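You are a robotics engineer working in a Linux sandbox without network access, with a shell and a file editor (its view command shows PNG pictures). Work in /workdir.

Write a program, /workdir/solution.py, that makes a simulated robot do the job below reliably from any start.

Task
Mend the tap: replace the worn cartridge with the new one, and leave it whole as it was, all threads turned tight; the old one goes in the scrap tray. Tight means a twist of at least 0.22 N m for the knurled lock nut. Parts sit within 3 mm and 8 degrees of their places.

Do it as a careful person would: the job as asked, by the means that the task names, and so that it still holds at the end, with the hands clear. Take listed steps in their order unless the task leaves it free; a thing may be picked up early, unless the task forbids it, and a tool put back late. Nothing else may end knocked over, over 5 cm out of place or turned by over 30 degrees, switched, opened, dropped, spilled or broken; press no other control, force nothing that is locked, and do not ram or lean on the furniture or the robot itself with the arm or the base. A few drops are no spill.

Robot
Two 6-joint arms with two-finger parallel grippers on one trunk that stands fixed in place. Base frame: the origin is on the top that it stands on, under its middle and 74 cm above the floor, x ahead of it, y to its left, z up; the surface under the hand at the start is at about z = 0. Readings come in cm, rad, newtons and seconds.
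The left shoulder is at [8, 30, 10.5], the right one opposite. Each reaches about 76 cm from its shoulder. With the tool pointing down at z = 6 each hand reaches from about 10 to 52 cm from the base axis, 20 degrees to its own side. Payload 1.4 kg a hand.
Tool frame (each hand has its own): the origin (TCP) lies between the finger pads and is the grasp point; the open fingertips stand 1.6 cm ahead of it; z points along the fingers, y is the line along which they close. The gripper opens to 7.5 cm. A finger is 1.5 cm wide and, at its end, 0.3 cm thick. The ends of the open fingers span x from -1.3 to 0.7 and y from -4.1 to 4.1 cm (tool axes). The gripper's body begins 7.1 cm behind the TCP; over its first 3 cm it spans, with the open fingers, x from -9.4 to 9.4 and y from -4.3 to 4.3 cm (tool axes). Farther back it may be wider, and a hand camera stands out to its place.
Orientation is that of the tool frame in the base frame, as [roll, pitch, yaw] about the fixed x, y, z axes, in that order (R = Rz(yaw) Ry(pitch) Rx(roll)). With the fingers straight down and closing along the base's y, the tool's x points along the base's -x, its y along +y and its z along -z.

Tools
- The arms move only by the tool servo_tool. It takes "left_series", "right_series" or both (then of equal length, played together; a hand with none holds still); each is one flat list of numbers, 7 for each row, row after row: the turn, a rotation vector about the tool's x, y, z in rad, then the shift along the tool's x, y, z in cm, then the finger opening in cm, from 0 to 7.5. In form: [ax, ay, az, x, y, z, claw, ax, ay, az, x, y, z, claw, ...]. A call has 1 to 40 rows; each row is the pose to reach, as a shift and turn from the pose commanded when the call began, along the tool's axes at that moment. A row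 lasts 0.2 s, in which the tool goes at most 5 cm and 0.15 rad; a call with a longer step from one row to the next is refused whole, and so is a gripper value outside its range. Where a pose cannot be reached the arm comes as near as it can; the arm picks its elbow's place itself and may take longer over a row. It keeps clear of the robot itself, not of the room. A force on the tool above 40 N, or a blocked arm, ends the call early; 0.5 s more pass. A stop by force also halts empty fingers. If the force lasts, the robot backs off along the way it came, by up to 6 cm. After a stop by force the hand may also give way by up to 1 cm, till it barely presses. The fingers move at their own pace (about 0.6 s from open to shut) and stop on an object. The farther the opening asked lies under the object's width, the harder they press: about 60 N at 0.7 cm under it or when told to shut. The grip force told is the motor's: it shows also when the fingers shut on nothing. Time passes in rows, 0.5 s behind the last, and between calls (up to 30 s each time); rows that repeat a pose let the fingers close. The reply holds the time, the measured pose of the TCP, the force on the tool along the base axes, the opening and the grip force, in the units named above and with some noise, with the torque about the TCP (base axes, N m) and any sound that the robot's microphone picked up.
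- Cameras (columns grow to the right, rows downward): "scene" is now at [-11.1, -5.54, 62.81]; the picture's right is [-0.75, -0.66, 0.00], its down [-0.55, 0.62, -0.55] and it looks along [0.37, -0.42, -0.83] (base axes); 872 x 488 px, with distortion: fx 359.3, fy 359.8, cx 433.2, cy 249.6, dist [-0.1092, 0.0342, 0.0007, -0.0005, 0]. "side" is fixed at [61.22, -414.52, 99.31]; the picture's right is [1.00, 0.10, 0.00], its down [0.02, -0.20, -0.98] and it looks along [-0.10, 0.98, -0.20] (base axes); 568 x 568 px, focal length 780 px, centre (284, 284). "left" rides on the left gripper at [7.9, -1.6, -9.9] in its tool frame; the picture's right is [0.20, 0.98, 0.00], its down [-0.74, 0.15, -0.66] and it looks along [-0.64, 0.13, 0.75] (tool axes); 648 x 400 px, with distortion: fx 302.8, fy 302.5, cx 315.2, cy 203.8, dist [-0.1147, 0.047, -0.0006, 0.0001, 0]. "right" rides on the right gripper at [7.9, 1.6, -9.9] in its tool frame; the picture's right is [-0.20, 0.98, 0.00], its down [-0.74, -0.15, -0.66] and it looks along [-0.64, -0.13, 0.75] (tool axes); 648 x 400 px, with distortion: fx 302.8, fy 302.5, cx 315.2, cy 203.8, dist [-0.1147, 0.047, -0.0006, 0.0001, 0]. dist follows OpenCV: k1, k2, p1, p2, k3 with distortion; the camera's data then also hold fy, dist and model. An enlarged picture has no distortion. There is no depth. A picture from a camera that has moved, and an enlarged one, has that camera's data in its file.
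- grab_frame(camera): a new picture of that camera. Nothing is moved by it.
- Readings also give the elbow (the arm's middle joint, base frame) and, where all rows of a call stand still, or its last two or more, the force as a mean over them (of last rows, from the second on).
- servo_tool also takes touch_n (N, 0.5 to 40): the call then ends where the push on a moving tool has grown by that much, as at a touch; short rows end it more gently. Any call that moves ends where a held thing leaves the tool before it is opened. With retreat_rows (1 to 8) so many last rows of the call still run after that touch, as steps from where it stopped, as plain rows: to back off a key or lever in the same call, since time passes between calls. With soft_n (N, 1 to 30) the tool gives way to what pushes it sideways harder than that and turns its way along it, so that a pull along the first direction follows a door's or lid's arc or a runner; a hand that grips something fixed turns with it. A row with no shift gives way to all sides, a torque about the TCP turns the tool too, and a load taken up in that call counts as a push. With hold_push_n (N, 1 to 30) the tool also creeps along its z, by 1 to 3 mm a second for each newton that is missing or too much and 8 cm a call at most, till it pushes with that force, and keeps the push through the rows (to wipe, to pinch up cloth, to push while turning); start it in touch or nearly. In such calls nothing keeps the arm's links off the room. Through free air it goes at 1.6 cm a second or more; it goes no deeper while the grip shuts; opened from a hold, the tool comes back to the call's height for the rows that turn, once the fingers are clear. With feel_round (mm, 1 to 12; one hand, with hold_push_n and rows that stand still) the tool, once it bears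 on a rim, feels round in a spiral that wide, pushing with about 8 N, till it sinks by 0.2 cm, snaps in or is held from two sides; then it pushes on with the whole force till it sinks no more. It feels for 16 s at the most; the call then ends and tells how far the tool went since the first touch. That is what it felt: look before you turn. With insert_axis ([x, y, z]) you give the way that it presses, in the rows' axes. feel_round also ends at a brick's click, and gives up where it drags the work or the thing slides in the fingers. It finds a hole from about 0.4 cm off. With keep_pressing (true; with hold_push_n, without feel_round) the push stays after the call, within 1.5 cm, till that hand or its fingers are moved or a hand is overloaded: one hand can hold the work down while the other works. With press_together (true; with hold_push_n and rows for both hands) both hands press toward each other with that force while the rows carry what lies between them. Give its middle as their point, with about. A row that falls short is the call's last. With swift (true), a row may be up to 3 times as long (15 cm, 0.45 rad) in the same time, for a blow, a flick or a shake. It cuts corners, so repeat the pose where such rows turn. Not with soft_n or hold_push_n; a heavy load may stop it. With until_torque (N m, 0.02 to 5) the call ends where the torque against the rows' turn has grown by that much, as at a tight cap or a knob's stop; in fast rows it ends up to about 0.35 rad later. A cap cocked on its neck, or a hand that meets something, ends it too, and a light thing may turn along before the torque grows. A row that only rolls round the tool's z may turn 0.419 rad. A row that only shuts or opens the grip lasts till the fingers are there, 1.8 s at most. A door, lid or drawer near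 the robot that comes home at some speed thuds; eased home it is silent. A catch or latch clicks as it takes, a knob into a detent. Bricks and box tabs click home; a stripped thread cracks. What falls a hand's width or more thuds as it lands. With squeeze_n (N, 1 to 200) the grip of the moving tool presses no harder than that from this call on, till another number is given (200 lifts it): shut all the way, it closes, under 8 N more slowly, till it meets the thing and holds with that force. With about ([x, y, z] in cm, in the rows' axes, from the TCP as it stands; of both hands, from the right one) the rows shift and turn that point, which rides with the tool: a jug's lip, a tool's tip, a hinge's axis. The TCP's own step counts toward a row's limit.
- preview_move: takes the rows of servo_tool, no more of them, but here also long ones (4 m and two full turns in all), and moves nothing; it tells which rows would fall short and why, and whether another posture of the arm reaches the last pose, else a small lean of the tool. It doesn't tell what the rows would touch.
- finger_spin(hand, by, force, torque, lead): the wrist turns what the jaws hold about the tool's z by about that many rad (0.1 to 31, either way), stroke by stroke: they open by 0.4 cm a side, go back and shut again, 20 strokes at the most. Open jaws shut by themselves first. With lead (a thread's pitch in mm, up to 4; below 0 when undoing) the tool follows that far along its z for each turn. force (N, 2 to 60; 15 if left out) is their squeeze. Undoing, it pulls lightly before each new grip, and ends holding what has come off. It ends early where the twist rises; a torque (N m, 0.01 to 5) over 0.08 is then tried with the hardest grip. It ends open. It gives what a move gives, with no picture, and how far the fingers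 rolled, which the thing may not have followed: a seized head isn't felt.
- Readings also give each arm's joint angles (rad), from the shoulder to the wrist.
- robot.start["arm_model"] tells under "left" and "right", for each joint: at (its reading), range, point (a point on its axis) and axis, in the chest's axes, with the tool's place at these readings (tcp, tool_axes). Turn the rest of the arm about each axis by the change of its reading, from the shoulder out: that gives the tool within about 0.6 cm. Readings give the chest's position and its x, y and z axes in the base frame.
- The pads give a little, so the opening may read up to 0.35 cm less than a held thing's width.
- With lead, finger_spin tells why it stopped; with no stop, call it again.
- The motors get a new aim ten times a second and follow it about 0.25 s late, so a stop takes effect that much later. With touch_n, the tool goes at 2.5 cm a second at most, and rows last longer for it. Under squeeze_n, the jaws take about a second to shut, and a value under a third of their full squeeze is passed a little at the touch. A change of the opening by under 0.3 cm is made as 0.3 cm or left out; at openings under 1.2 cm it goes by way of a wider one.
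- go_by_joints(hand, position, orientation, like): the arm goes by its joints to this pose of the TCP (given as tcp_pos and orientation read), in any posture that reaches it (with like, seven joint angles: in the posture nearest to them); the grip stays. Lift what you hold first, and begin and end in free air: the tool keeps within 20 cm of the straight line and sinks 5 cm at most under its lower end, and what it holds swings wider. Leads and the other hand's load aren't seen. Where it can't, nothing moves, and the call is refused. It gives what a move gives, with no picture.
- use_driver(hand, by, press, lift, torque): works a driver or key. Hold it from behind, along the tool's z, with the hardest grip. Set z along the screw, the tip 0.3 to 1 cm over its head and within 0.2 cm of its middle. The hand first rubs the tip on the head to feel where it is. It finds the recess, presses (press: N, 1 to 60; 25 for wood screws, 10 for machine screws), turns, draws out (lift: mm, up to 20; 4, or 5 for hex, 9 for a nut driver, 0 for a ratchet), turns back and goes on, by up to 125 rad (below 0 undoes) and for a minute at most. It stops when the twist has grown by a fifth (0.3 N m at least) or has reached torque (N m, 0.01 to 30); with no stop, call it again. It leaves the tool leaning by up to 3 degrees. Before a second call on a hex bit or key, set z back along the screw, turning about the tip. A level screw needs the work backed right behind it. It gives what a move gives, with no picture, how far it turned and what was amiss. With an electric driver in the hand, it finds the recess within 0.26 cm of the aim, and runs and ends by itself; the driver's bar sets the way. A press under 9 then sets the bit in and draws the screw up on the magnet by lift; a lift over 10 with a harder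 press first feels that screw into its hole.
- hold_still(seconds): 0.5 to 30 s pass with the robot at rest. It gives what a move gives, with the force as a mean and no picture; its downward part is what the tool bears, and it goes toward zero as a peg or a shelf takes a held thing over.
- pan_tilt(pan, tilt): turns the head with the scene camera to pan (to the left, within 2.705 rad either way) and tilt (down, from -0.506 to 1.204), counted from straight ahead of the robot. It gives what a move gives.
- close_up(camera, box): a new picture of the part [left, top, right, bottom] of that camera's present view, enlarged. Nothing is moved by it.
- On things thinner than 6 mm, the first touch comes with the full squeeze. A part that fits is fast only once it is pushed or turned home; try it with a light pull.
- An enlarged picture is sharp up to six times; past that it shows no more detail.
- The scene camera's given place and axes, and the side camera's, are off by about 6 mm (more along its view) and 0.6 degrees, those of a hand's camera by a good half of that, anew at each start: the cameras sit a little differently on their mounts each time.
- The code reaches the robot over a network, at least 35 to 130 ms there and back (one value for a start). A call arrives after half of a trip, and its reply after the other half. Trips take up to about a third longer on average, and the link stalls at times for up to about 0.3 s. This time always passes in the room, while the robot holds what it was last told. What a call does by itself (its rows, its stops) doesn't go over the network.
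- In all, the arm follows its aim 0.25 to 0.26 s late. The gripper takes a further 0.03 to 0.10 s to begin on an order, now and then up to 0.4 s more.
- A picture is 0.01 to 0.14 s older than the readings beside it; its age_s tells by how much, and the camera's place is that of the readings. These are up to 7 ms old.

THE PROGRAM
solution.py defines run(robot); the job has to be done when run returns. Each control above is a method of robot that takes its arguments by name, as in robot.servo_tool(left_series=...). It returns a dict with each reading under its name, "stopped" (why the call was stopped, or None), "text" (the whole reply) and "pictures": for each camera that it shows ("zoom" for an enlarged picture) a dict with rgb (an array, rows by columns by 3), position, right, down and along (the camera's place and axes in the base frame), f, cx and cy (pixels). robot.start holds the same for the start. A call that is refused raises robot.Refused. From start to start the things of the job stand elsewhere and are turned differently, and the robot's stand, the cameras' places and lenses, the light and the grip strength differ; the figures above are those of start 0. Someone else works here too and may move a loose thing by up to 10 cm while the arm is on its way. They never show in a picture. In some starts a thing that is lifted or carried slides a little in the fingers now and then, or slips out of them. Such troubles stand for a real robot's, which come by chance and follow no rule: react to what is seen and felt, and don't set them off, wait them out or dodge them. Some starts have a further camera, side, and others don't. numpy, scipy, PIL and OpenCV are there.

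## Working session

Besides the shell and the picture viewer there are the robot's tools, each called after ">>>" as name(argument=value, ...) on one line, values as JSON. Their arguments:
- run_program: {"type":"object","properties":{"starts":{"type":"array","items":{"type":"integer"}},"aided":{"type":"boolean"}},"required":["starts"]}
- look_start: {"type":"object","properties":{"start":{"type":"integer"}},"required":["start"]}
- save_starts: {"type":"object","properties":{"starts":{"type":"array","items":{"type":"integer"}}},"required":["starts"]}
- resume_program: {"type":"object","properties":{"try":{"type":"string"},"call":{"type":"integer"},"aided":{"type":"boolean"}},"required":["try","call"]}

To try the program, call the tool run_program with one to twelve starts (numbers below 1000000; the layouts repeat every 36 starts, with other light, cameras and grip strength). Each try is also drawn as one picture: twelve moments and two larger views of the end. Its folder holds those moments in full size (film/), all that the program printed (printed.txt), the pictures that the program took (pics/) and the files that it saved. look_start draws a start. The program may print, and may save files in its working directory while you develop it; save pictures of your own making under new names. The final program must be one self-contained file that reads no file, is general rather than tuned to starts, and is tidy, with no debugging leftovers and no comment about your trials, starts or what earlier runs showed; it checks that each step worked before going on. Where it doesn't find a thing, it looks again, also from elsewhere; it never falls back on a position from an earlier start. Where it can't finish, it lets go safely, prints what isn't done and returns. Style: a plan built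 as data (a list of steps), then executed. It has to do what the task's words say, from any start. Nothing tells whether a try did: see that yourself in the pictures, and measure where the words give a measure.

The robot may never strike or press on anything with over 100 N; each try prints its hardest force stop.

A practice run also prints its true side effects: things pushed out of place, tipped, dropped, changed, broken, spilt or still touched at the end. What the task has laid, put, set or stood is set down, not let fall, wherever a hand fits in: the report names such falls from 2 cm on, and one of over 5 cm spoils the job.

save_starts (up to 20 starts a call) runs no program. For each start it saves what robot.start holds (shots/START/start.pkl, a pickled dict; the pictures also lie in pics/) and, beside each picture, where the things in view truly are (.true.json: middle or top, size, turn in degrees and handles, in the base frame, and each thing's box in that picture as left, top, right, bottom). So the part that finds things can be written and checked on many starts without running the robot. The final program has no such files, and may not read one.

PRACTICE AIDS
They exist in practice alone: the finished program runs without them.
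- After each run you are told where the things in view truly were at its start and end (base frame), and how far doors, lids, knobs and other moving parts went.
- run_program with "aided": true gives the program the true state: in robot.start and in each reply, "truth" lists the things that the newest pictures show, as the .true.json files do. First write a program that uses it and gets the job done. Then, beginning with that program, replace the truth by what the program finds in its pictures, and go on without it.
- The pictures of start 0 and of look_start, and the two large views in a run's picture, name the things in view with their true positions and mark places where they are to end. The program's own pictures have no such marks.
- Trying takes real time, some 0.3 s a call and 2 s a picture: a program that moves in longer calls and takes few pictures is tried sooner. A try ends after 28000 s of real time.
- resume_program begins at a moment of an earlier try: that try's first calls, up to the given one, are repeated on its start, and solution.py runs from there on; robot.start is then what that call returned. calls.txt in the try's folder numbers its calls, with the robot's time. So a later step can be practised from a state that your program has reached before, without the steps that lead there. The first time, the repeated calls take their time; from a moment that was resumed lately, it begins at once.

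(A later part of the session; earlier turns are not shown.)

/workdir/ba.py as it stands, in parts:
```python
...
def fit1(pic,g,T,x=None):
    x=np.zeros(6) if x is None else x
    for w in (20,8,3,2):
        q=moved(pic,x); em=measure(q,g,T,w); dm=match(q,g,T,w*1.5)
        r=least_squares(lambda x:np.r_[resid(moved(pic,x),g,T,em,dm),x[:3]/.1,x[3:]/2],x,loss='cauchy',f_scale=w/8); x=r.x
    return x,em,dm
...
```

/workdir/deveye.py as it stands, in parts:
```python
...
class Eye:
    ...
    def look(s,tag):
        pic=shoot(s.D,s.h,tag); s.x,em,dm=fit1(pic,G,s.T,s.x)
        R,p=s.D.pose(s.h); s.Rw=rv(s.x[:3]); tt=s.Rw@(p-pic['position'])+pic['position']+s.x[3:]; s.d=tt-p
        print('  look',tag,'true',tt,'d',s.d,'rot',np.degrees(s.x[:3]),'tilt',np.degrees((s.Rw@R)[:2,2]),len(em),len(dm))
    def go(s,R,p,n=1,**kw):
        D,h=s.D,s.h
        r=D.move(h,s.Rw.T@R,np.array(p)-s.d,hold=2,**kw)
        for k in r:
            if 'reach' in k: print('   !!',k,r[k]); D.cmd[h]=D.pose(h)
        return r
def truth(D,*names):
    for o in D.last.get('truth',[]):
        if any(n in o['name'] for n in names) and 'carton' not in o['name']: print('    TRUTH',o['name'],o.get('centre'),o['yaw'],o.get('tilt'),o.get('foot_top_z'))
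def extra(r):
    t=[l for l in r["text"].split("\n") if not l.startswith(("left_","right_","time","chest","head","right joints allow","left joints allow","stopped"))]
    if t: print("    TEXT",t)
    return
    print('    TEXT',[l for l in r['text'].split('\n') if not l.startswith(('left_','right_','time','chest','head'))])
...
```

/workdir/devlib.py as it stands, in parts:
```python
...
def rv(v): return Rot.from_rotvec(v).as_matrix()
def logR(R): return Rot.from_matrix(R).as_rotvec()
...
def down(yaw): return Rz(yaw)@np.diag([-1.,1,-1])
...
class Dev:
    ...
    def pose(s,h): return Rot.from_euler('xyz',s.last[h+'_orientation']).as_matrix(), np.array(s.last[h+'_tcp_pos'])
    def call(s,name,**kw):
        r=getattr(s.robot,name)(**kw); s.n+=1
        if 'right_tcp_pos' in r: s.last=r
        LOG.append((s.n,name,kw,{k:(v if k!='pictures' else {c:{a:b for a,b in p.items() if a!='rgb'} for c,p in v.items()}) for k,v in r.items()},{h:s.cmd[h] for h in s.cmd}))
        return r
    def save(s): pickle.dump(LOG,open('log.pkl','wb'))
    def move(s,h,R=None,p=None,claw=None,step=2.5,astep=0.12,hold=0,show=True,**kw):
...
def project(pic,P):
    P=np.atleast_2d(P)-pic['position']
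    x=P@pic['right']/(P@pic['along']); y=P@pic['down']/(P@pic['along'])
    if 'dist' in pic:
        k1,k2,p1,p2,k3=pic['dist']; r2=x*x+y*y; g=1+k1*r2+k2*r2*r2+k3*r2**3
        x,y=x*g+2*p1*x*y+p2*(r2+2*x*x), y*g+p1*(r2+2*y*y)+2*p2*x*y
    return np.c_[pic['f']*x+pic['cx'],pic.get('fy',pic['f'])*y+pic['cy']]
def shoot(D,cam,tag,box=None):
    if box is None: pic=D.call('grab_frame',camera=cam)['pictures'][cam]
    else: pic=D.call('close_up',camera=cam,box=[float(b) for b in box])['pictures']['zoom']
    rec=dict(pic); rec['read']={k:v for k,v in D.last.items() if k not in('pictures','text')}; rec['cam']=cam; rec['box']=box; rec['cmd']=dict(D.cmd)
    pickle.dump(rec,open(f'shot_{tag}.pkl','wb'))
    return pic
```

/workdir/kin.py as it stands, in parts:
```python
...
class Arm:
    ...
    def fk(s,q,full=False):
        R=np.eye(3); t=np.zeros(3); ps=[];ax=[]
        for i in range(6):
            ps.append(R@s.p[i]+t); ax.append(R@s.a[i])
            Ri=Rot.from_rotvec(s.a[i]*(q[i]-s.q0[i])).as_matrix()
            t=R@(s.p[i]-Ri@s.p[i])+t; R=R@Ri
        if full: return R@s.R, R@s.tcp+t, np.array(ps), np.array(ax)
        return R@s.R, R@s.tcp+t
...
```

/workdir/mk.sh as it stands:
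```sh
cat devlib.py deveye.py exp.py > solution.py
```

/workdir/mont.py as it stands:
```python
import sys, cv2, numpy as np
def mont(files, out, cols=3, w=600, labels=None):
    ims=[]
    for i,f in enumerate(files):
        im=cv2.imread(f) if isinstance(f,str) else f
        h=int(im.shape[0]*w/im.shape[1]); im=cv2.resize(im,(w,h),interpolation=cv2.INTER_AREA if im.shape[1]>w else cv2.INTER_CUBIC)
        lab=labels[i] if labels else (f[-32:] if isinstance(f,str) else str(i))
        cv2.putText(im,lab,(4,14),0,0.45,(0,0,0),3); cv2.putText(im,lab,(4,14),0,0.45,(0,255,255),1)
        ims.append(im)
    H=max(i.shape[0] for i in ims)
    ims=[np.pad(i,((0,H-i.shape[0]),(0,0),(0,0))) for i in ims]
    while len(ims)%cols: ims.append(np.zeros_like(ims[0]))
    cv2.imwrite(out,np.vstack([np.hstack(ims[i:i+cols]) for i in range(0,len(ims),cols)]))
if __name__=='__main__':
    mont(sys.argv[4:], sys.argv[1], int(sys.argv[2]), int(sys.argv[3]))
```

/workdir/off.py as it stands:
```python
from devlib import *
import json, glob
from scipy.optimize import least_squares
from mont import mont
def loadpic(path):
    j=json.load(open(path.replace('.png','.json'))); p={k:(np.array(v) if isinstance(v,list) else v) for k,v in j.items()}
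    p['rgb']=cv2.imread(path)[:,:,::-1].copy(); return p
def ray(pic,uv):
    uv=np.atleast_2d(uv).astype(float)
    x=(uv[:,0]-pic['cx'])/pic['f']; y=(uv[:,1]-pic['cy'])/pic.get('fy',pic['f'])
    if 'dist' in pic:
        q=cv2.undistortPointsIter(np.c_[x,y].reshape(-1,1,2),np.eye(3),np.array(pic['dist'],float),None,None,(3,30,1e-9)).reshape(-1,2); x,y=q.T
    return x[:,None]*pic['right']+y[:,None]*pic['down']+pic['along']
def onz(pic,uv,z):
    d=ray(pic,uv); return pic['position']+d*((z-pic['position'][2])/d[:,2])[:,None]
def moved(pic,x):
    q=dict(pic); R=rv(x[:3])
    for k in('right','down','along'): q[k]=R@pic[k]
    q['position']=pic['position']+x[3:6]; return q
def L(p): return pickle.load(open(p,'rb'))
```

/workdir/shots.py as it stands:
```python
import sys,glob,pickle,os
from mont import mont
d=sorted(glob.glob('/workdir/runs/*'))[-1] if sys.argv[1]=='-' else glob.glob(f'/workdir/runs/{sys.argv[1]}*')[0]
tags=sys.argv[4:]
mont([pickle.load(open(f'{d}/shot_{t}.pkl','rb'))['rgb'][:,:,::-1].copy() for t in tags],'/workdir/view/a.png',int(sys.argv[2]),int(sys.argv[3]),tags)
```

```bash
cd /workdir; sed -i 's/"left joints allow","stopped"/"left joints allow","stop"/' deveye.py; grep -v "stops so far" runs/009_start0/printed.txt | head -32 | cut -c1-200; python3 shots.py - 3 600 c d_z nut1 nut2 f_z g i_z j k_z
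```

```text
1 p [23.57 -9.57  8.71] e [0.   0.09 0.  ] r [0.4 0.1 0.4] F [2.5, 3.9, 0.8] T [0.01, 0.01, 0.04] w 7.23 0.1 
  look a true [23.35 -9.87  8.61] d [-0.22 -0.3  -0.1 ] rot [-0.53 -0.02 -0.49] tilt [-0.1  -0.15] 100 2
  look b true [ 23.42 -10.02   8.11] d [-0.23 -0.29 -0.08] rot [-0.63 -0.02 -0.49] tilt [-0.35 -0.41] 84 2
6 p [23.68 -9.8   8.05] e [-0.05 -0.09 -0.13] r [-0.3  0.2  0. ] F [1.9, 0.7, 0.7] T [-0.11, 0.03, 0.03] w 4.76 28.7 
7 p [23.63 -9.61  8.22] e [-0.1   0.1  -0.01] r [ 0.5  0.3 -1.7] F [0.9, 3.7, 4.1] T [-0.06, -0.15, -0.07] w 4.73 27.4 
    TRUTH knurled lock nut [23.5, -10.0, 7.2] -2.0 2 [6.4, 8.0]
8 p [23.61 -9.58  8.55] e [-0.12  0.13 -0.18] r [ 0.6  0.3 -0.8] F [1.2, 2.4, -2.5] T [0.03, -0.02, -0.06] w 4.73 26.6 
  look c true [ 23.77 -10.04   8.32] d [ 0.16 -0.46 -0.23] rot [-0.81  0.24 -0.66] tilt [-1.06 -0.46] 70 0
    TRUTH knurled lock nut [23.6, -10.0, 7.5] -1.0 2 [6.7, 8.3]
10 p [23.69 -9.51 13.67] e [-0.04  0.2  -0.26] r [ 0.8  0.1 -0.5] F [-0.4, -0.9, -3.8] T [0.05, 0.02, -0.02] w 4.73 26.3 
12 p [ 29.79 -25.13  14.  ] e [-0.21 -0.13  0.07] r [ 0.2 -0.4  1. ] F [-4.1, -0.7, -2.8] T [0.01, 0.04, 0.04] w 4.73 26.9 
13 p [ 28.8  -25.3    3.79] e [-1.2  -0.3   1.09] r [-0.8  2.  -0. ] F [3.3, 4.6, 33.3] T [-0.69, -0.15, 0.17] w 4.73 27.4 
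14 p [ 29.   -25.31   4.23] e [-1.   -0.31  3.53] r [-0.9  1.3  0. ] F [0.6, 1.2, 17.3] T [-0.37, -0.15, 0.07] w 4.73 26.5 stopped in row 4 (right hand): the force on the tool passed its limit at 43 N
16 p [ 28.99 -25.3    4.39] e [-0.01  0.01  0.16] r [0. 0. 0.] F [0.2, -0.5, -0.4] T [0.01, -0.07, 0.04] w 6.53 0.1 
17 p [ 29.17 -25.28   6.62] e [ 0.17  0.03 -0.61] r [ 0.  -0.1 -0.1] F [-1.4, 0.5, -1.8] T [-0.01, -0.08, -0.02] w 6.53 0.0 
19 p [ 30.33 -24.91  13.4 ] e [ 0.33  0.09 -0.6 ] r [ 0.1 -0.4  0.2] F [-3.5, -1.6, -1.4] T [-0.01, -0.03, 0.01] w 6.53 0.1 
    TRUTH knurled lock nut [28.4, -26.2, 2.2] -87.0 45 [-0.5, 4.9]
20 p [23.06 -9.63 13.96] e [-0.28 -0.09 -0.27] r [-0.5  0.9  0.6] F [-3.8, -4.1, -3.3] T [-0.04, 0.0, 0.04] w 4.52 0.1 
  look e true [22.9  -9.98 13.9 ] d [-0.16 -0.35 -0.06] rot [-0.81 -0.19 -0.77] tilt [-0.46 -0.49] 121 2
22 p [ 22.89 -10.24   8.81] e [-0.77 -0.59 -0.15] r [-1.2  2.1  0.7] F [2.3, 1.8, 6.5] T [0.04, -0.02, 0.06] w 4.52 0.1 
  look f true [ 22.66 -10.6    8.77] d [-0.23 -0.36 -0.04] rot [-0.75 -0.1  -0.52] tilt [-2.19 -1.1 ] 107 2
25 p [ 22.92 -10.25   8.79] e [-0.81 -0.61 -0.15] r [-1.1  2.2  0.8] F [-0.4, -0.2, 5.9] T [0.07, -0.03, 0.06] w 4.52 0.0 
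26 p [23.04 -9.84  8.78] e [-0.69 -0.2  -0.16] r [-0.3  2.1  0.3] F [-1.4, -1.0, 6.3] T [-0.1, -0.02, 0.03] w 2.29 59.6 
  look g true [ 22.79 -10.15   8.78] d [-0.25 -0.31 -0.  ] rot [-0.54 -0.07 -0.53] tilt [-2.11 -0.05] 111 2
28 p [23.08 -9.86  8.83] e [-0.65 -0.22 -0.41] r [-0.3  2.1  0.3] F [-4.0, -0.8, -2.9] T [-0.01, 0.0, 0.04] w 2.29 60.1 
29 p [23.08 -9.81  9.13] e [-0.65 -0.17 -0.41] r [-0.3  2.1  0.4] F [-4.1, -3.5, -3.0] T [0.0, 0.02, 0.06] w 2.29 59.9 
30 p [23.11 -9.84  9.3 ] e [-0.62 -0.2  -0.54] r [-0.3  2.2  0.3] F [-3.7, -1.8, -3.3] T [-0.01, -0.03, 0.03] w 2.29 60.0 
31 p [23.1  -9.85  9.58] e [-0.63 -0.21 -0.56] r [-0.3  2.2  0.2] F [-4.2, -0.6, -2.5] T [-0.01, -0.04, 0.04] w 2.29 59.3 
32 p [23.69 -9.46 13.59] e [-0.04  0.18 -0.55] r [0.5 0.9 0.4] F [-2.3, -0.9, -2.2] T [0.03, 0.02, 0.03] w 2.29 59.9 
  look i true [23.5  -9.69 13.52] d [-0.19 -0.23 -0.07] rot [-0.55 -0.13 -0.7 ] tilt [-0.85  0.74] 116 2
    TRUTH worn cartridge [24.3, -9.6, 12.2] -91.0 2 [8.3, 16.0]
35 p [ 28.43 -34.19  13.9 ] e [ 0.13 -0.09 -0.24] r [-0.3  0.5 -1.3] F [-3.3, 0.4, -2.7] T [0.01, 0.0, -0.06] w 2.29 60.3 
```

View /workdir/view/a.png

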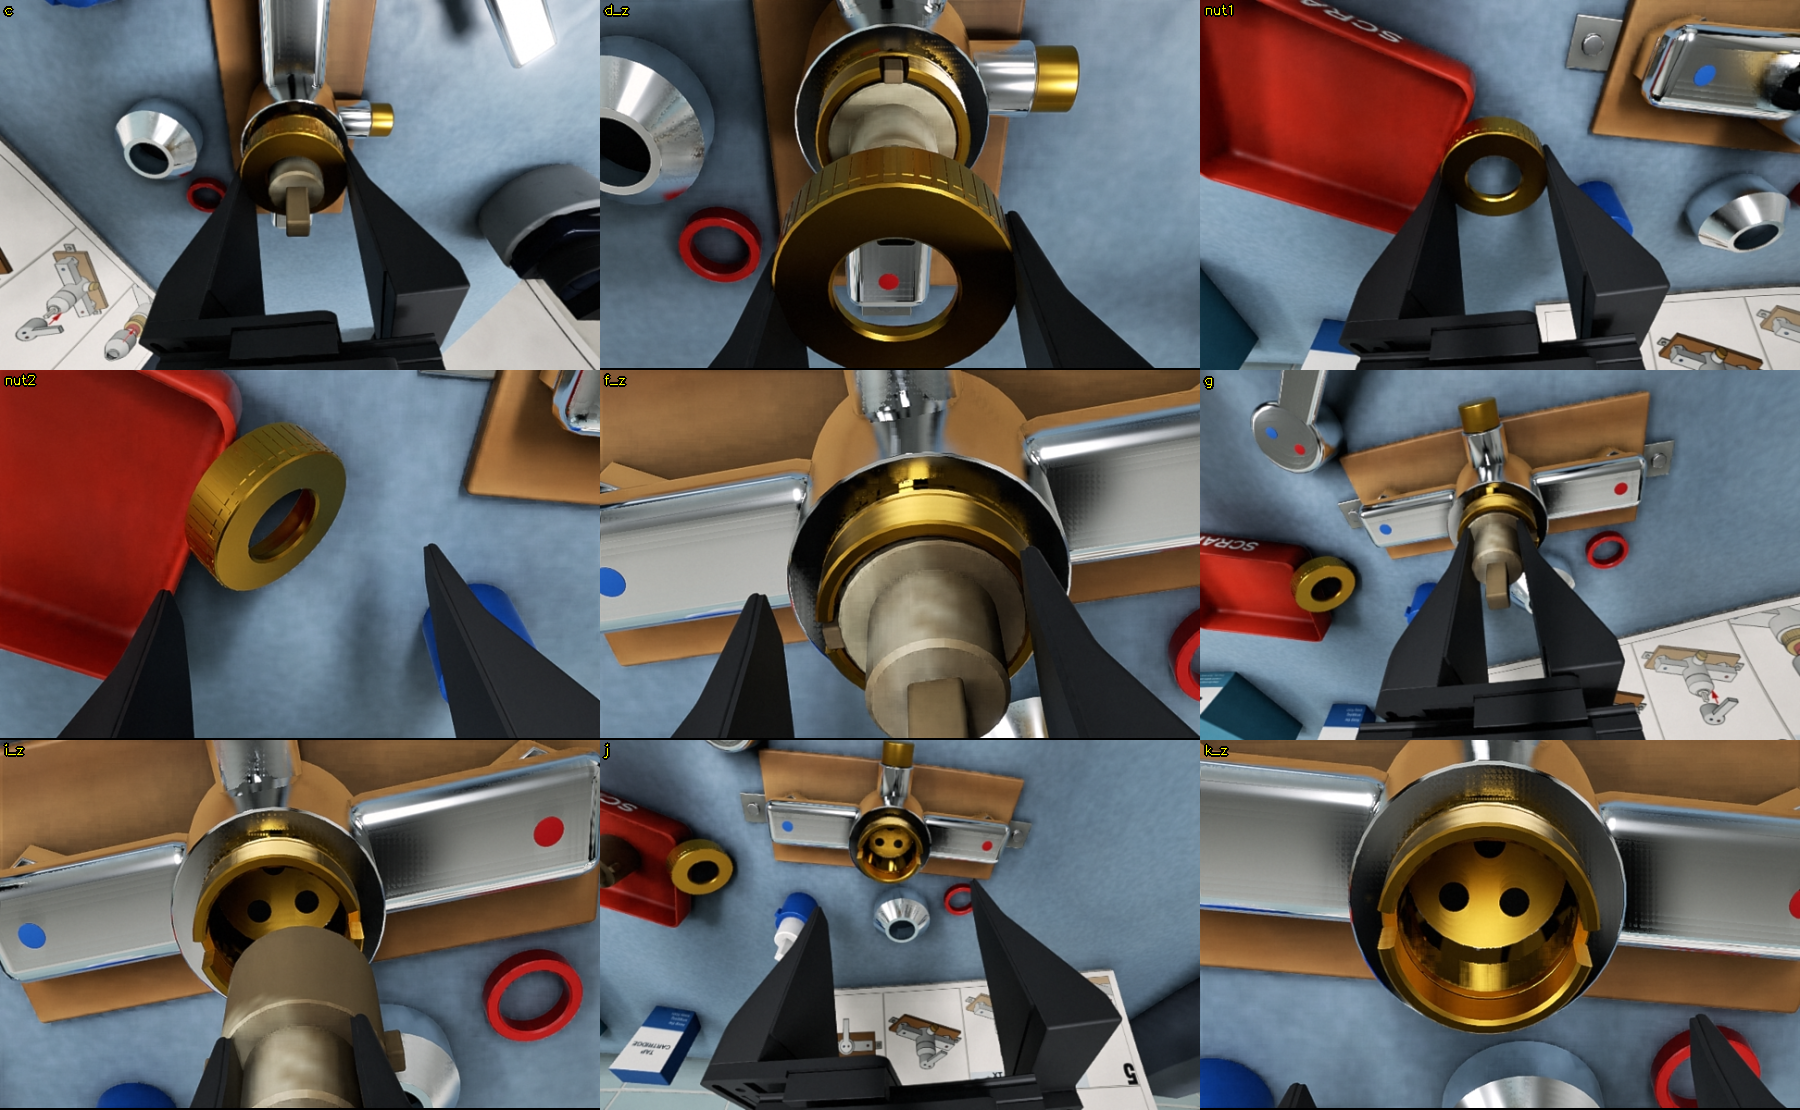

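```bash
cd /workdir
cat > exp.py <<'EOF'
def run(robot):
    D=Dev(robot); T=None
    for o in robot.start['truth']:
        if 'dome' in o['name']: T=np.array(o['centre'][:2]+[0])
    h='right' if T[1]<=0 else 'left'; sg=1 if h=='right' else -1
    E=Eye(D,h,T)
    D.call('pan_tilt',pan=np.arctan2(T[1],T[0]+12),tilt=1.05)
    shoot(D,'scene','s0')
    p=D.pose(h)[1]
    D.move(h,down(0),[p[0]-7,p[1],16.3],show=False)
    k=0
    for yaw,p in [(0,[-3,0,16.3]),(0.3*sg,[2,-5*sg,16]),(0.8*sg,[-3,-6*sg,16.3]),(-0.6*sg,[-3,3*sg,16.3]),(0,[-8,-5*sg,16.3]),(0.2*sg,[-2,5*sg,16]),(0,[0,0,11.6])]:
        if k==6: D.move(h,down(0),T+[0,0,16.3],show=False)
        r=D.move(h,down(yaw),T+p,hold=2,show=False); extra(r)
        E.look(f'a{k}'); k+=1
    D.move(h,down(0),T+[0,0,16.3],show=False)
    D.move(h,down(0.5*sg),T+[-5,-12*sg,16.3],show=False)
    shoot(D,'scene','s1')
    for c in (7.5,4.5,2.0):
        D.move(h,claw=c,hold=3,show=False)
        shoot(D,h,f'f{c}',[200,120,443,270])
    D.save()
EOF
sh mk.sh
```

```text
(no output)
```

>>> run_program(starts=[1,7,18,9,12,14], aided=true)

```text
start 1: the program ran to its end; ended at 29 s after 27 calls; force stops 0; side effects: none; picture: runs/010_start1/film.png
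truly, at the start (base frame, cm): new cartridge middle [34.4, -18.8, 3.8], turned -64.0 degrees; chrome dome cover middle [23.5, -10.0, 7.5], turned -90.0 degrees; tap lever middle [19.9, -10.0, 11.3], turned -90.0 degrees; scrap tray top [36.9, -31.8, 0.4], turned -25.0 degrees; scrap tray middle [36.9, -31.8, 1.4], turned -25.0 degrees; shower head carton middle [50.0, 42.0, 4.0], turned -99.0 degrees; cartridge carton middle [58.0, -41.0, 4.8], turned -99.0 degrees; leaflet middle [58.8, -3.0, 13.3], turned -88.0 degrees; shower hose carton middle [52.0, -62.0, 3.0], turned -99.0 degrees
truly, at the end (base frame, cm): new cartridge middle [34.4, -18.8, 3.8], turned -64.0 degrees; chrome dome cover middle [23.5, -10.0, 7.5], turned -90.0 degrees; tap lever middle [19.9, -10.0, 11.3], turned -90.0 degrees; scrap tray top [36.9, -31.8, 0.4], turned -25.0 degrees; shower head carton middle [50.0, 42.0, 4.0], turned -99.0 degrees; scrap tray middle [36.9, -31.8, 1.4], turned -25.0 degrees; leaflet middle [58.8, -3.0, 13.3], turned -88.0 degrees; cartridge carton middle [58.0, -41.0, 4.8], turned -99.0 degrees
  look a0 true [ 20.5  -11.08  16.18] d [ 0.21 -0.95 -0.11] rot [-3.75 -1.28  3.47] tilt [ 0.87 -3.65] 97 4
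  look a1 true [ 25.32 -15.87  16.11] d [ 0.11 -0.75  0.11] rot [-3.53 -0.53  3.55] tilt [ 0.35 -3.39] 72 4
  look a2 true [ 21.02 -16.74  16.37] d [ 0.47 -0.89  0.1 ] rot [-3.24 -1.07  3.28] tilt [ 0.88 -2.95] 92 3
  look a3 true [20.61 -7.91 16.03] d [ 0.15 -1.   -0.32] rot [-3.99 -1.42  3.43] tilt [ 1.24 -3.66] 74 4
  look a4 true [ 15.78 -15.76  16.12] d [ 0.26 -0.99 -0.24] rot [-3.64 -1.66  3.62] tilt [ 1.47 -3.39] 110 2
  look a5 true [21.7  -5.84 15.78] d [ 0.33 -0.93 -0.2 ] rot [-3.7  -1.77  3.31] tilt [ 1.75 -3.16] 96 4
  look a6 true [ 23.47 -10.99  11.6 ] d [ 0.13 -0.93 -0.09] rot [-3.81 -1.03  3.66] tilt [ 0.69 -3.78] 88 4

start 7: the program ran to its end; ended at 29 s after 27 calls; force stops 0; side effects: none; picture: runs/010_start7/film.png
truly, at the start (base frame, cm): new cartridge middle [33.3, -19.9, 3.8], turned -124.0 degrees; chrome dome cover middle [23.5, -20.0, 7.5], turned -90.0 degrees; tap lever middle [19.9, -20.0, 11.3], turned -90.0 degrees; scrap tray top [19.4, -43.9, 0.4], turned 83.0 degrees; shower head carton middle [50.0, 32.0, 4.0], turned -99.0 degrees; leaflet middle [59.8, -11.7, 13.3], turned -93.0 degrees; scrap tray middle [19.4, -43.9, 1.4], turned 83.0 degrees; cartridge carton middle [58.0, -51.0, 4.8], turned -99.0 degrees
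truly, at the end (base frame, cm): new cartridge middle [33.3, -19.9, 3.8], turned -124.0 degrees; chrome dome cover middle [23.5, -20.0, 7.5], turned -90.0 degrees; tap lever middle [19.9, -20.0, 11.3], turned -90.0 degrees; scrap tray top [19.4, -43.9, 0.4], turned 83.0 degrees; shower head carton middle [50.0, 32.0, 4.0], turned -99.0 degrees; scrap tray middle [19.4, -43.9, 1.4], turned 83.0 degrees; leaflet middle [59.8, -11.7, 13.3], turned -93.0 degrees
  look a0 true [ 20.96 -20.32  16.32] d [ 0.42 -0.48  0.07] rot [-2.48  1.81  0.62] tilt [-1.69 -2.  ] 103 4
  look a1 true [ 25.55 -25.1   16.22] d [ 0.18 -0.14  0.2 ] rot [-1.95  2.33  0.82] tilt [-2.56 -1.94] 76 4
  look a2 true [ 20.83 -26.    16.47] d [ 0.33 -0.22  0.17] rot [-2.09  1.94  0.48] tilt [-1.55 -1.67] 96 3
  look a3 true [ 20.76 -17.64  16.25] d [ 0.29 -0.69 -0.07] rot [-2.6   1.81  0.66] tilt [-2.27 -2.41] 90 4
    TEXT ['right hand out of reach, approached as far as the arm can: row 4 (row 4: joint 4 at its end (1 is at the shoulder); short by 1.7 cm and 0.105 rad)']
  look a4 true [ 17.77 -22.37  16.18] d [ 0.25 -0.43  0.04] rot [-2.39  1.88  0.79] tilt [-1.45 -1.87] 106 4
  look a5 true [ 21.55 -15.63  16.03] d [ 0.58 -0.64  0.05] rot [-3.    1.32  0.54] tilt [-2.   -3.06] 103 3
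  look a6 true [ 23.36 -20.41  11.73] d [ 0.32 -0.42  0.09] rot [-2.43  2.05  0.89] tilt [-2.71 -2.96] 99 4

start 18: the program ran to its end; ended at 29 s after 27 calls; force stops 0; side effects: none; picture: runs/010_start18/film.png
truly, at the start (base frame, cm): new cartridge middle [29.1, 13.3, 3.8], turned 166.0 degrees; chrome dome cover middle [13.5, 10.0, 7.5], turned -90.0 degrees; tap lever middle [9.9, 10.0, 11.3], turned -90.0 degrees; scrap tray top [15.4, -11.9, 0.4], turned -109.0 degrees; cartridge carton middle [48.0, -21.0, 4.8], turned -99.0 degrees; shower hose carton middle [42.0, -42.0, 3.0], turned -99.0 degrees; leaflet middle [52.2, 8.9, 13.3], turned -89.0 degrees; scrap tray middle [15.4, -11.9, 1.4], turned -109.0 degrees; shower head carton middle [40.0, 62.0, 4.0], turned -99.0 degrees
truly, at the end (base frame, cm): new cartridge middle [29.1, 13.3, 3.8], turned 166.0 degrees; chrome dome cover middle [13.5, 10.0, 7.5], turned -90.0 degrees; tap lever middle [9.9, 10.0, 11.3], turned -90.0 degrees; scrap tray top [15.4, -11.9, 0.4], turned -109.0 degrees; cartridge carton middle [48.0, -21.0, 4.8], turned -99.0 degrees; shower hose carton middle [42.0, -42.0, 3.0], turned -99.0 degrees; scrap tray middle [15.4, -11.9, 1.4], turned -109.0 degrees; leaflet middle [52.2, 8.9, 13.3], turned -89.0 degrees
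  look a0 true [ 9.16  9.49 16.38] d [-1.06 -0.64  0.05] rot [-2.13 -3.76  0.77] tilt [ 3.31 -2.01] 105 4
  look a1 true [14.72 14.51 16.13] d [-0.52 -0.39  0.09] rot [-1.38 -4.28  0.89] tilt [ 4.03 -1.18] 58 4
  look a2 true [ 9.8  15.16 16.28] d [-0.62 -0.66  0.06] rot [-2.59 -3.75  1.11] tilt [ 3.71 -3.02] 91 3
  look a3 true [ 8.96  6.43 16.49] d [-1.27 -0.78  0.17] rot [-2.19 -3.5   0.95] tilt [ 3.26 -2.09] 93 4
    TEXT ['left hand out of reach, approached as far as the arm can: row 5 (row 5: joint 4 at its end (1 is at the shoulder); short by 2.0 cm and 0.122 rad)']
  look a4 true [ 5.25 12.41 16.16] d [-1.18 -0.73  0.09] rot [-2.58 -3.31  1.12] tilt [ 3.25 -3.22] 103 4
  look a5 true [10.14  4.39 15.92] d [-1.11 -0.7  -0.04] rot [-2.27 -3.57  0.75] tilt [ 3.43 -2.12] 104 3
  look a6 true [12.59  9.66 11.65] d [-0.83 -0.53  0.04] rot [-1.77 -4.    0.74] tilt [ 3.72 -1.25] 92 4

start 9: the program ran to its end; ended at 29 s after 27 calls; force stops 0; side effects: none; picture: runs/010_start9/film.png
truly, at the start (base frame, cm): new cartridge middle [34.5, -34.0, 3.8], turned -8.0 degrees; chrome dome cover middle [23.5, -10.0, 7.5], turned -90.0 degrees; tap lever middle [19.9, -10.0, 11.3], turned -90.0 degrees; scrap tray top [23.4, -34.6, 0.4], turned -96.0 degrees; shower head carton middle [50.0, 42.0, 4.0], turned -99.0 degrees; scrap tray middle [23.4, -34.6, 1.4], turned -96.0 degrees; cartridge carton middle [58.0, -41.0, 4.8], turned -99.0 degrees; leaflet middle [52.9, -6.9, 13.3], turned -82.0 degrees; shower hose carton middle [52.0, -62.0, 3.0], turned -99.0 degrees
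truly, at the end (base frame, cm): new cartridge middle [34.5, -34.0, 3.8], turned -8.0 degrees; chrome dome cover middle [23.5, -10.0, 7.5], turned -90.0 degrees; tap lever middle [19.9, -10.0, 11.3], turned -90.0 degrees; scrap tray top [23.4, -34.6, 0.4], turned -96.0 degrees; shower head carton middle [50.0, 42.0, 4.0], turned -99.0 degrees; scrap tray middle [23.4, -34.6, 1.4], turned -96.0 degrees; leaflet middle [52.9, -6.9, 13.3], turned -82.0 degrees
  look a0 true [ 20.17 -10.23  16.45] d [-0.06 -0.07  0.08] rot [ 0.21  1.99 -3.21] tilt [-2.37  0.49] 103 4
  look a1 true [ 25.12 -15.05  16.07] d [-0.08  0.03  0.15] rot [ 0.71  1.58 -3.38] tilt [-1.88  0.89] 74 4
  look a2 true [ 20.45 -15.91  16.26] d [-0.22 -0.01  0.02] rot [ 0.64  1.53 -3.43] tilt [-1.76  0.97] 95 3
  look a3 true [20.59 -7.13 16.4 ] d [ 0.1  -0.26  0.05] rot [ 0.22  2.06 -3.31] tilt [-2.31  0.59] 98 4
  look a4 true [ 15.48 -14.75  16.29] d [-0.19  0.05  0.05] rot [ 0.19  1.73 -3.17] tilt [-1.88  0.56] 111 3
  look a5 true [21.49 -4.79 16.02] d [ 0.1  -0.08  0.  ] rot [-0.22  2.1  -3.54] tilt [-2.16  0.27] 102 4
  look a6 true [ 23.37 -10.23  11.86] d [-0.05 -0.08  0.09] rot [ 0.39  1.89 -3.12] tilt [-2.17  0.36] 93 4

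start 12: the program ran to its end; ended at 29 s after 27 calls; force stops 0; side effects: none; picture: runs/010_start12/film.png
truly, at the start (base frame, cm): new cartridge middle [38.4, -8.6, 3.8], turned -19.0 degrees; chrome dome cover middle [23.5, -10.0, 7.5], turned -90.0 degrees; tap lever middle [19.9, -10.0, 11.3], turned -90.0 degrees; scrap tray top [31.9, -36.6, 0.4], turned -91.0 degrees; scrap tray middle [31.9, -36.6, 1.4], turned -91.0 degrees; shower head carton middle [50.0, 42.0, 4.0], turned -99.0 degrees; cartridge carton middle [58.0, -41.0, 4.8], turned -99.0 degrees; leaflet middle [55.6, -12.2, 13.3], turned -81.0 degrees; shower hose carton middle [52.0, -62.0, 3.0], turned -99.0 degrees
truly, at the end (base frame, cm): new cartridge middle [38.4, -8.6, 3.8], turned -19.0 degrees; chrome dome cover middle [23.5, -10.0, 7.5], turned -90.0 degrees; tap lever middle [19.9, -10.0, 11.3], turned -90.0 degrees; scrap tray top [31.9, -36.6, 0.4], turned -91.0 degrees; shower head carton middle [50.0, 42.0, 4.0], turned -99.0 degrees; scrap tray middle [31.9, -36.6, 1.4], turned -91.0 degrees; leaflet middle [55.6, -12.2, 13.3], turned -81.0 degrees; cartridge carton middle [58.0, -41.0, 4.8], turned -99.0 degrees
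  look a0 true [ 20.81 -10.96  16.04] d [ 0.56 -0.91 -0.37] rot [-2.61  1.77  2.37] tilt [-2.25 -2.35] 24 4
  look a1 true [ 25.66 -15.54  15.87] d [ 0.41 -0.59 -0.23] rot [-2.1   2.19  2.2 ] tilt [-2.69 -2.16] 5 4
  look a2 true [ 21.59 -15.87  15.74] d [ 0.94  0.09 -0.56] rot [-5.58  2.83  1.5 ] tilt [-2.94 -5.34] 22 3
  look a3 true [21.07 -8.18 15.8 ] d [ 0.51 -1.11 -0.52] rot [-2.62  1.58  2.35] tilt [-1.76 -2.27] 7 4
  look a4 true [ 16.04 -15.61  15.91] d [ 0.49 -0.84 -0.41] rot [-2.61  1.35  2.34] tilt [-1.37 -2.37] 10 2
  look a5 true [22.29 -5.66 15.57] d [ 0.74 -0.9  -0.43] rot [-2.8   1.29  2.17] tilt [-1.24 -2.31] 13 4
  look a6 true [ 23.88 -10.96  11.33] d [ 0.48 -0.87 -0.38] rot [-2.52  2.01  2.56] tilt [-2.57 -2.8 ] 17 4

start 14: the program ran to its end; ended at 28 s after 27 calls; force stops 0; side effects: none; picture: runs/010_start14/film.png
truly, at the start (base frame, cm): new cartridge middle [32.4, -35.0, 3.8], turned -119.0 degrees; chrome dome cover middle [23.5, -20.0, 7.5], turned -90.0 degrees; tap lever middle [19.9, -20.0, 11.3], turned -90.0 degrees; scrap tray top [18.2, -46.7, 0.4], turned -116.0 degrees; shower head carton middle [50.0, 32.0, 4.0], turned -99.0 degrees; leaflet middle [62.6, -21.2, 13.3], turned -91.0 degrees; cartridge carton middle [58.0, -51.0, 4.8], turned -99.0 degrees; scrap tray middle [18.2, -46.7, 1.4], turned -116.0 degrees
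truly, at the end (base frame, cm): new cartridge middle [32.4, -35.0, 3.8], turned -119.0 degrees; chrome dome cover middle [23.5, -20.0, 7.5], turned -90.0 degrees; tap lever middle [19.9, -20.0, 11.3], turned -90.0 degrees; scrap tray top [18.2, -46.7, 0.4], turned -116.0 degrees; shower head carton middle [50.0, 32.0, 4.0], turned -99.0 degrees; scrap tray middle [18.2, -46.7, 1.4], turned -116.0 degrees; leaflet middle [62.6, -21.2, 13.3], turned -91.0 degrees; cartridge carton middle [58.0, -51.0, 4.8], turned -99.0 degrees
  look a0 true [ 20.83 -20.75  16.77] d [ 0.03 -0.72  0.22] rot [0.7  1.21 3.82] tilt [-1.28  1.27] 111 4
  look a1 true [ 25.55 -25.39  16.25] d [ 0.13 -0.47  0.23] rot [0.95 1.44 3.9 ] tilt [-1.81  0.99] 75 4
  look a2 true [ 21.06 -26.38  16.65] d [ 0.46 -0.49  0.2 ] rot [0.89 1.29 3.68] tilt [-1.03  1.14] 98 3
  look a3 true [ 19.78 -17.67  16.5 ] d [-0.46 -0.67  0.25] rot [0.54 1.17 4.05] tilt [-1.78  0.4 ] 102 4
    TEXT ['right hand out of reach, approached as far as the arm can: row 4 (row 4: joint 4 at its end (1 is at the shoulder); short by 1.9 cm and 0.122 rad)']
  look a4 true [ 17.31 -22.28  16.37] d [-0.22 -0.62  0.21] rot [0.75 1.09 3.83] tilt [-0.76  1.03] 103 4
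  look a5 true [ 21.28 -15.97  16.12] d [ 0.18 -0.87  0.26] rot [0.25 1.46 3.65] tilt [-2.05 -0.05] 106 4
  look a6 true [ 23.29 -20.87  12.07] d [ 0.02 -0.74  0.26] rot [0.69 1.44 3.81] tilt [-2.02  0.39] 104 4
```

```bash
cd /workdir; cat > t1.py <<'EOF'
from off import *
from kin import Arm
import ba
G=np.array([4.5,10,0.44,7.518,3.332,.8,11.976,0])
def wb(p):
    im=p['rgb'].astype(np.float32); lum=im.mean(2)
    m=(lum>50)&(im[...,2]>im[...,0]*1.02); t=np.median(im[m],axis=0)
    q=dict(p); q['rgb']=np.clip(im*np.array([100,128,150])/t,0,255).astype(np.uint8); return q,t
for s,T,h in [(1,(23.5,-10),'right'),(7,(23.5,-20),'right'),(18,(13.5,10),'left'),(9,(23.5,-10),'right'),(12,(23.5,-10),'right'),(14,(23.5,-20),'right')]:
    st=L(f'shots/{s}/start.pkl'); A=Arm(st['arm_model'][h],np.array(st['chest position'])); T=np.r_[T,.3]
    obs=[];x=None
    for k in range(7):
        p,t=wb(L(f'runs/010_start{s}/shot_a{k}.pkl')); x,em,dm=ba.fit1(p,G,T,x)
        q=np.array(p['read'][h+'_joint angles'])[[0,1,3,4,5,6]]
        R=Rot.from_euler('xyz',p['read'][h+'_orientation']).as_matrix(); tcp=np.array(p['read'][h+'_tcp_pos'])
        obs.append((q,R,tcp,p['position'],x))
    print(s,'table',t,'fk err',np.abs([A.fk(o[0])[1]-o[2] for o in obs]).max(0))
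    def f(v):
        r=[]
        for q,R,tcp,c,x in obs:
            R0,p0=A.fk(q); R1,p1=A.fk(q+v[:6]); dR=R1@R0.T
            cam=dR@(c+R@v[9:12]-p0)+p1+v[12:15]; Rc=dR@rv(R@v[6:9])
            r+= [np.degrees(logR(Rc@rv(x[:3]).T))/.1,(cam-c-x[3:])/.05]
        return np.concatenate(r+[v[:6]/.05,v[6:9]/.006,v[9:12]/.3,v[12:15]/.3])
    r=least_squares(f,np.zeros(15)); e=r.fun[:42].reshape(7,6)*[.1,.1,.1,.05,.05,.05]
    print('   dq',np.degrees(r.x[:6]),'mount',np.degrees(r.x[6:9]),r.x[9:12],'base',r.x[12:],'rms',e.std(0))
ims=[L(f'runs/010_start{s}/shot_f{c}.pkl')['rgb'][:,:,::-1].copy() for s in (1,18) for c in (7.5,4.5,2.0)]
mont(ims,'view/a.png',3,648)
EOF
python3 t1.py
```

```text
1 table [113. 129. 138.] fk err [0.04 0.05 0.03]
   dq [ 0.85 -0.1   0.47  1.81  3.19 -2.51] mount [-0.04 -0.62 -0.03] [ 0.03 -0.02  0.02] base [ 0.41  0.34 -0.05] rms [0.11 0.09 0.14 0.05 0.03 0.07]
7 table [ 88. 111. 119.] fk err [0.03 0.04 0.02]
   dq [-0.15  0.17 -0.05  2.76  1.25 -0.77] mount [ 0.09 -0.17 -0.02] [-0.26 -0.04  0.03] base [ 0.87  0.5  -0.07] rms [0.08 0.09 0.14 0.03 0.03 0.04]
18 table [ 90. 109. 118.] fk err [0.04 0.04 0.03]
   dq [ 1.38  0.06 -0.03 -3.47  2.26  2.07] mount [-0.15 -0.35 -0.15] [ 0.17  0.42 -0.11] base [-1.56  0.27  0.11] rms [0.09 0.04 0.14 0.04 0.03 0.04]
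9 table [110. 135. 147.] fk err [0.05 0.05 0.05]
   dq [-1.33 -0.07  0.54  0.49 -1.87  1.96] mount [ 0.36 -0.14  0.01] [-0.16  0.02 -0.04] base [0.01 0.08 0.04] rms [0.12 0.12 0.15 0.05 0.07 0.05]
12 table [103. 116. 113.] fk err [0.04 0.05 0.02]
   dq [-0.46  0.38  0.51  2.17  0.63 -2.66] mount [ 0.03 -0.07 -0.06] [-0.33  0.04  0.06] base [ 0.69  0.27 -0.11] rms [0.05 0.08 0.13 0.03 0.04 0.04]
14 table [102. 140. 156.] fk err [0.05 0.05 0.06]
   dq [-0.23 -0.24 -0.42  1.75 -0.97 -4.14] mount [-0.23 -0.1   0.07] [ 0.01 -0.43  0.06] base [ 0.55  0.07 -0.07] rms [0.09 0.12 0.12 0.04 0.05 0.02]
```

View /workdir/view/a.png

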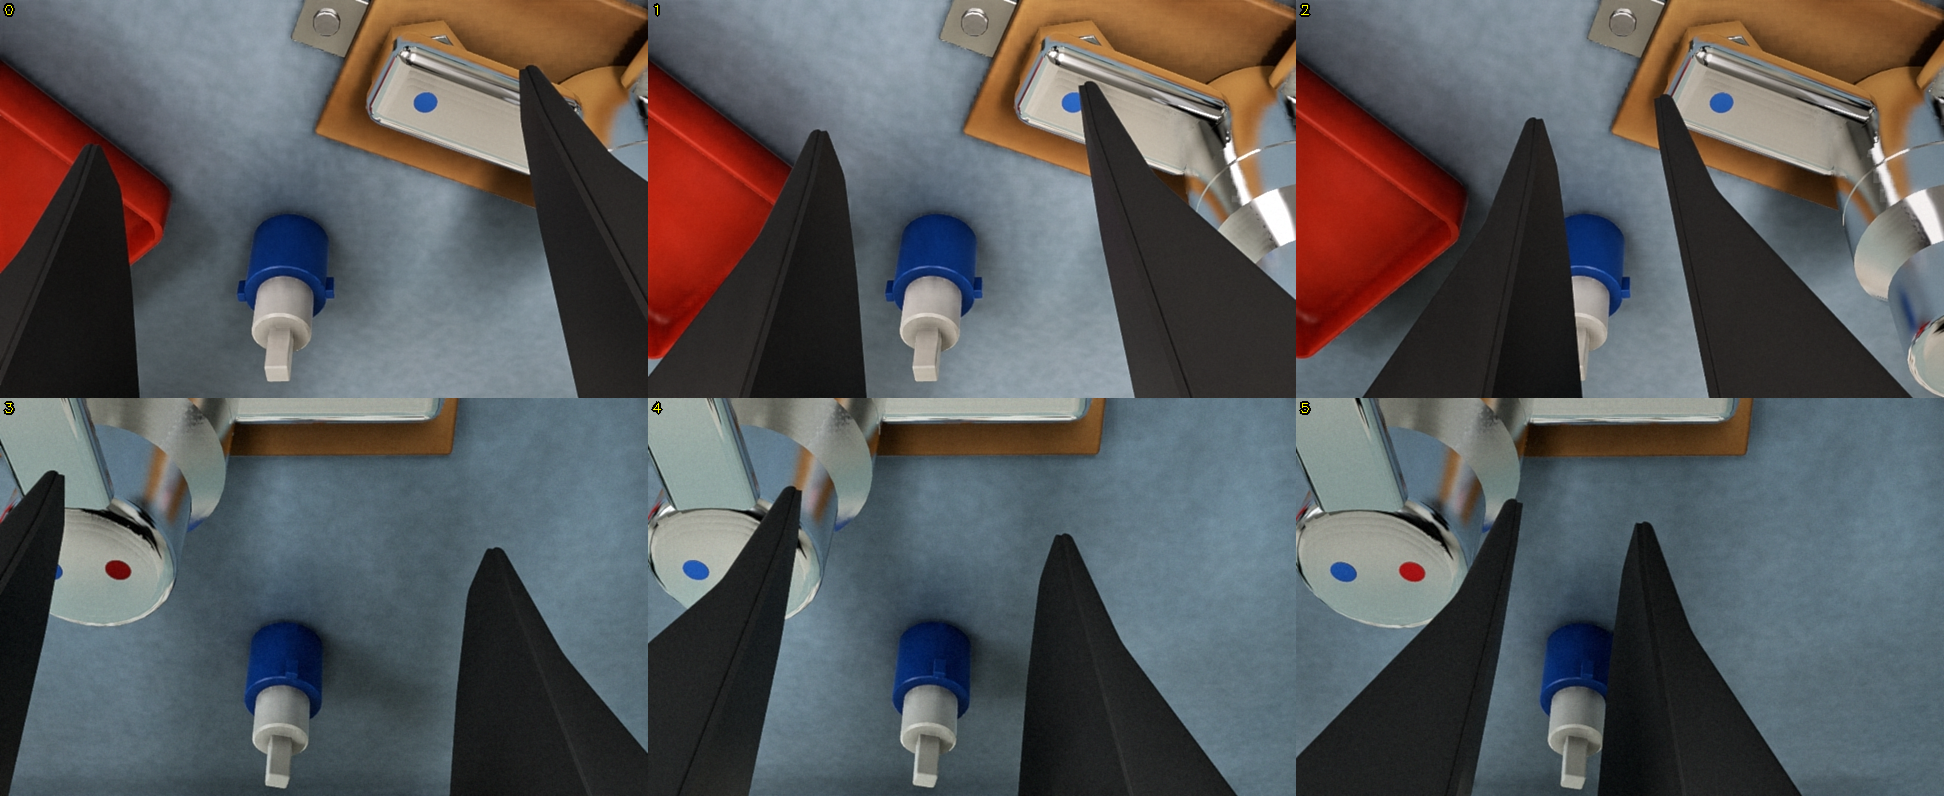

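```bash
cd /workdir
grep -n "servo" runs/009_start0/calls.txt | tail -3
cat > exp.py <<'EOF'
def zoomat(D,h,tag,P,size):
    pic=D.full[h]; R0,p0=D.fullpose[h]; R,p=D.pose(h)
    q=R0@(R.T@(np.array(P)-p))+p0
    u=project(pic,q)[0]; 
    return shoot(D,h,tag,[u[0]-size*.81,u[1]-size/2,u[0]+size*.81,u[1]+size/2])
def run(robot):
    D=Dev(robot); h='right'; T=np.array([23.5,-10,0]); E=Eye(D,h,T)
    D.full={k:shoot(D,k,'full'+k) for k in('left','right')}; D.fullpose={k:D.pose(k) for k in('left','right')}
    E.look('a')
    k=0
    for yaw,p in [(0.3,[3,0,12]),(0.3,[-2,0,13]),(1.3,[0,0,12]),(-0.6,[0,0,12])]:
        E.go(down(yaw),T+p,show=False); E.look(f'seat{k}'); zoomat(D,h,f'seat{k}z',T+[0,0,6.2]-E.d,100); k+=1
    C=np.array([33.4,-18.2,0]); k=0
    E.go(down(0),C+[0,0,13],show=False)
    for yaw,p in [(0,[0,0,10]),(0.8,[0,0,10]),(1.6,[0,0,10]),(2.3,[0,0,10]),(-0.8,[0,0,10]),(0.3,[5,2,11])]:
        E.go(down(yaw),C+p,show=False); shoot(D,h,f'car{k}'); zoomat(D,h,f'car{k}z',C+[0,0,4.3]-E.d,130); k+=1
    y=np.radians(48+90-180+45)
    E.go(down(y),C+[0,0,10],claw=4.5,show=False)
    E.go(down(y),C+[0,0,5.3],show=False); E.go(down(y),C+[0,0,5.3])
    D.move(h,claw=0,hold=4)
    D.move(h,p=D.cmd[h][1]+[0,0,8]); shoot(D,h,'held'); shoot(D,h,'heldz',[230,70,410,230]); truth(D,'new')
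    D.move(h,down(0.4),[24,-14,15.5])
    D.move(h,down(0.8),[26,-10,15.5])
    r=D.move(h,rv(np.array([0.7,-0.7,0])*1.3)@down(0.8),[30,2,21]); extra(r)
    D.move('left',down(-0.5),[36,24,14])
    r=D.move('left',rv(np.array([-1,0,0])*0.7)@down(-1.57),[38,19,19]); extra(r)
    shoot(D,'left','under'); zoomat(D,'left','underz',D.pose(h)[1]+D.pose(h)[0][:,2]*5,100); shoot(D,'scene','scene')
    D.save()
EOF
sed -i 's/^        print(.  look.,tag.*/        print("  look",tag,"true",tt,"tilt",np.degrees((s.Rw@R)[:2,2]))/' deveye.py; sh mk.sh
```

```text
146:146 401.1 s servo_tool
147:147 404.2 s servo_tool
149:149 406.0 s servo_tool
```

>>> resume_program(try="009_start0", call=147, aided=true)

```text
start 0: the program crashed; ended at 441 s after 34 calls; force stops 1, the hardest at 42 N; side effects: none; picture: runs/011_start0/film.png
truly, at the start (base frame, cm): new cartridge middle [33.4, -18.2, 3.8], turned 48.0 degrees; chrome dome cover middle [23.5, -10.0, 7.5], turned -90.0 degrees; tap lever middle [19.9, -10.0, 11.3], turned -90.0 degrees; scrap tray top [28.3, -34.1, 0.4], turned -109.0 degrees; scrap tray middle [28.3, -34.1, 1.4], turned -109.0 degrees; shower head carton middle [50.0, 42.0, 4.0], turned -99.0 degrees; cartridge carton middle [58.0, -41.0, 4.8], turned -99.0 degrees; leaflet middle [53.1, 3.1, 13.3], turned -79.0 degrees; shower hose carton middle [52.0, -62.0, 3.0], turned -99.0 degrees
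truly, at the end (base frame, cm): new cartridge middle [33.1, -17.4, 3.8], turned 42.0 degrees; red heat limit ring middle [30.7, -2.1, 0.5], turned -90.0 degrees; knurled lock nut middle [23.5, -10.0, 7.1], turned -6.0 degrees; chrome dome cover middle [32.9, -7.9, 1.7], turned -88.0 degrees; tap lever middle [14.6, -18.6, 1.9], turned -138.0 degrees; worn cartridge middle [23.5, -10.0, 7.4], turned -89.0 degrees; scrap tray top [28.3, -35.2, 0.4], turned -110.0 degrees; shower head carton middle [50.0, 42.0, 4.0], turned -99.0 degrees; leaflet middle [53.1, 3.1, 13.3], turned -79.0 degrees; scrap tray middle [28.3, -35.2, 1.4], turned -110.0 degrees; cartridge carton middle [58.0, -41.0, 4.8], turned -99.0 degrees
  look a true [ 21.99 -11.07  13.1 ] tilt [ 1.42 -8.99]
  look seat0 true [ 26.41 -10.38  12.05] tilt [-0.29 -0.1 ]
  look seat1 true [21.61 -9.8  13.03] tilt [0.03 0.17]
  look seat2 true [ 23.5  -10.23  12.13] tilt [-0.5   0.11]
  look seat3 true [23.06 -9.78 12.27] tilt [0.1  0.27]
Traceback (most recent call last):
  File "solution.py", line 177, in run
    E.go(down(yaw),C+p,show=False); shoot(D,h,f'car{k}'); zoomat(D,h,f'car{k}z',C+[0,0,4.3]-E.d,130); k+=1
                                                          ~~~~~~^^^^^^^^^^^^^^^^^^^^^^^^^^^^^^^^^^^^
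  File "solution.py", line 166, in zoomat
    return shoot(D,h,tag,[u[0]-size*.81,u[1]-size/2,u[0]+size*.81,u[1]+size/2])
  File "solution.py", line 44, in shoot
    else: pic=D.call('close_up',camera=cam,box=[float(b) for b in box])['pictures']['zoom']
              ~~~~~~^^^^^^^^^^^^^^^^^^^^^^^^^^^^^^^^^^^^^^^^^^^^^^^^^^^
  File "solution.py", line 16, in call
    r=getattr(s.robot,name)(**kw); s.n+=1
Refused: -32.92021713465812 is not a number from 0 to 400
```

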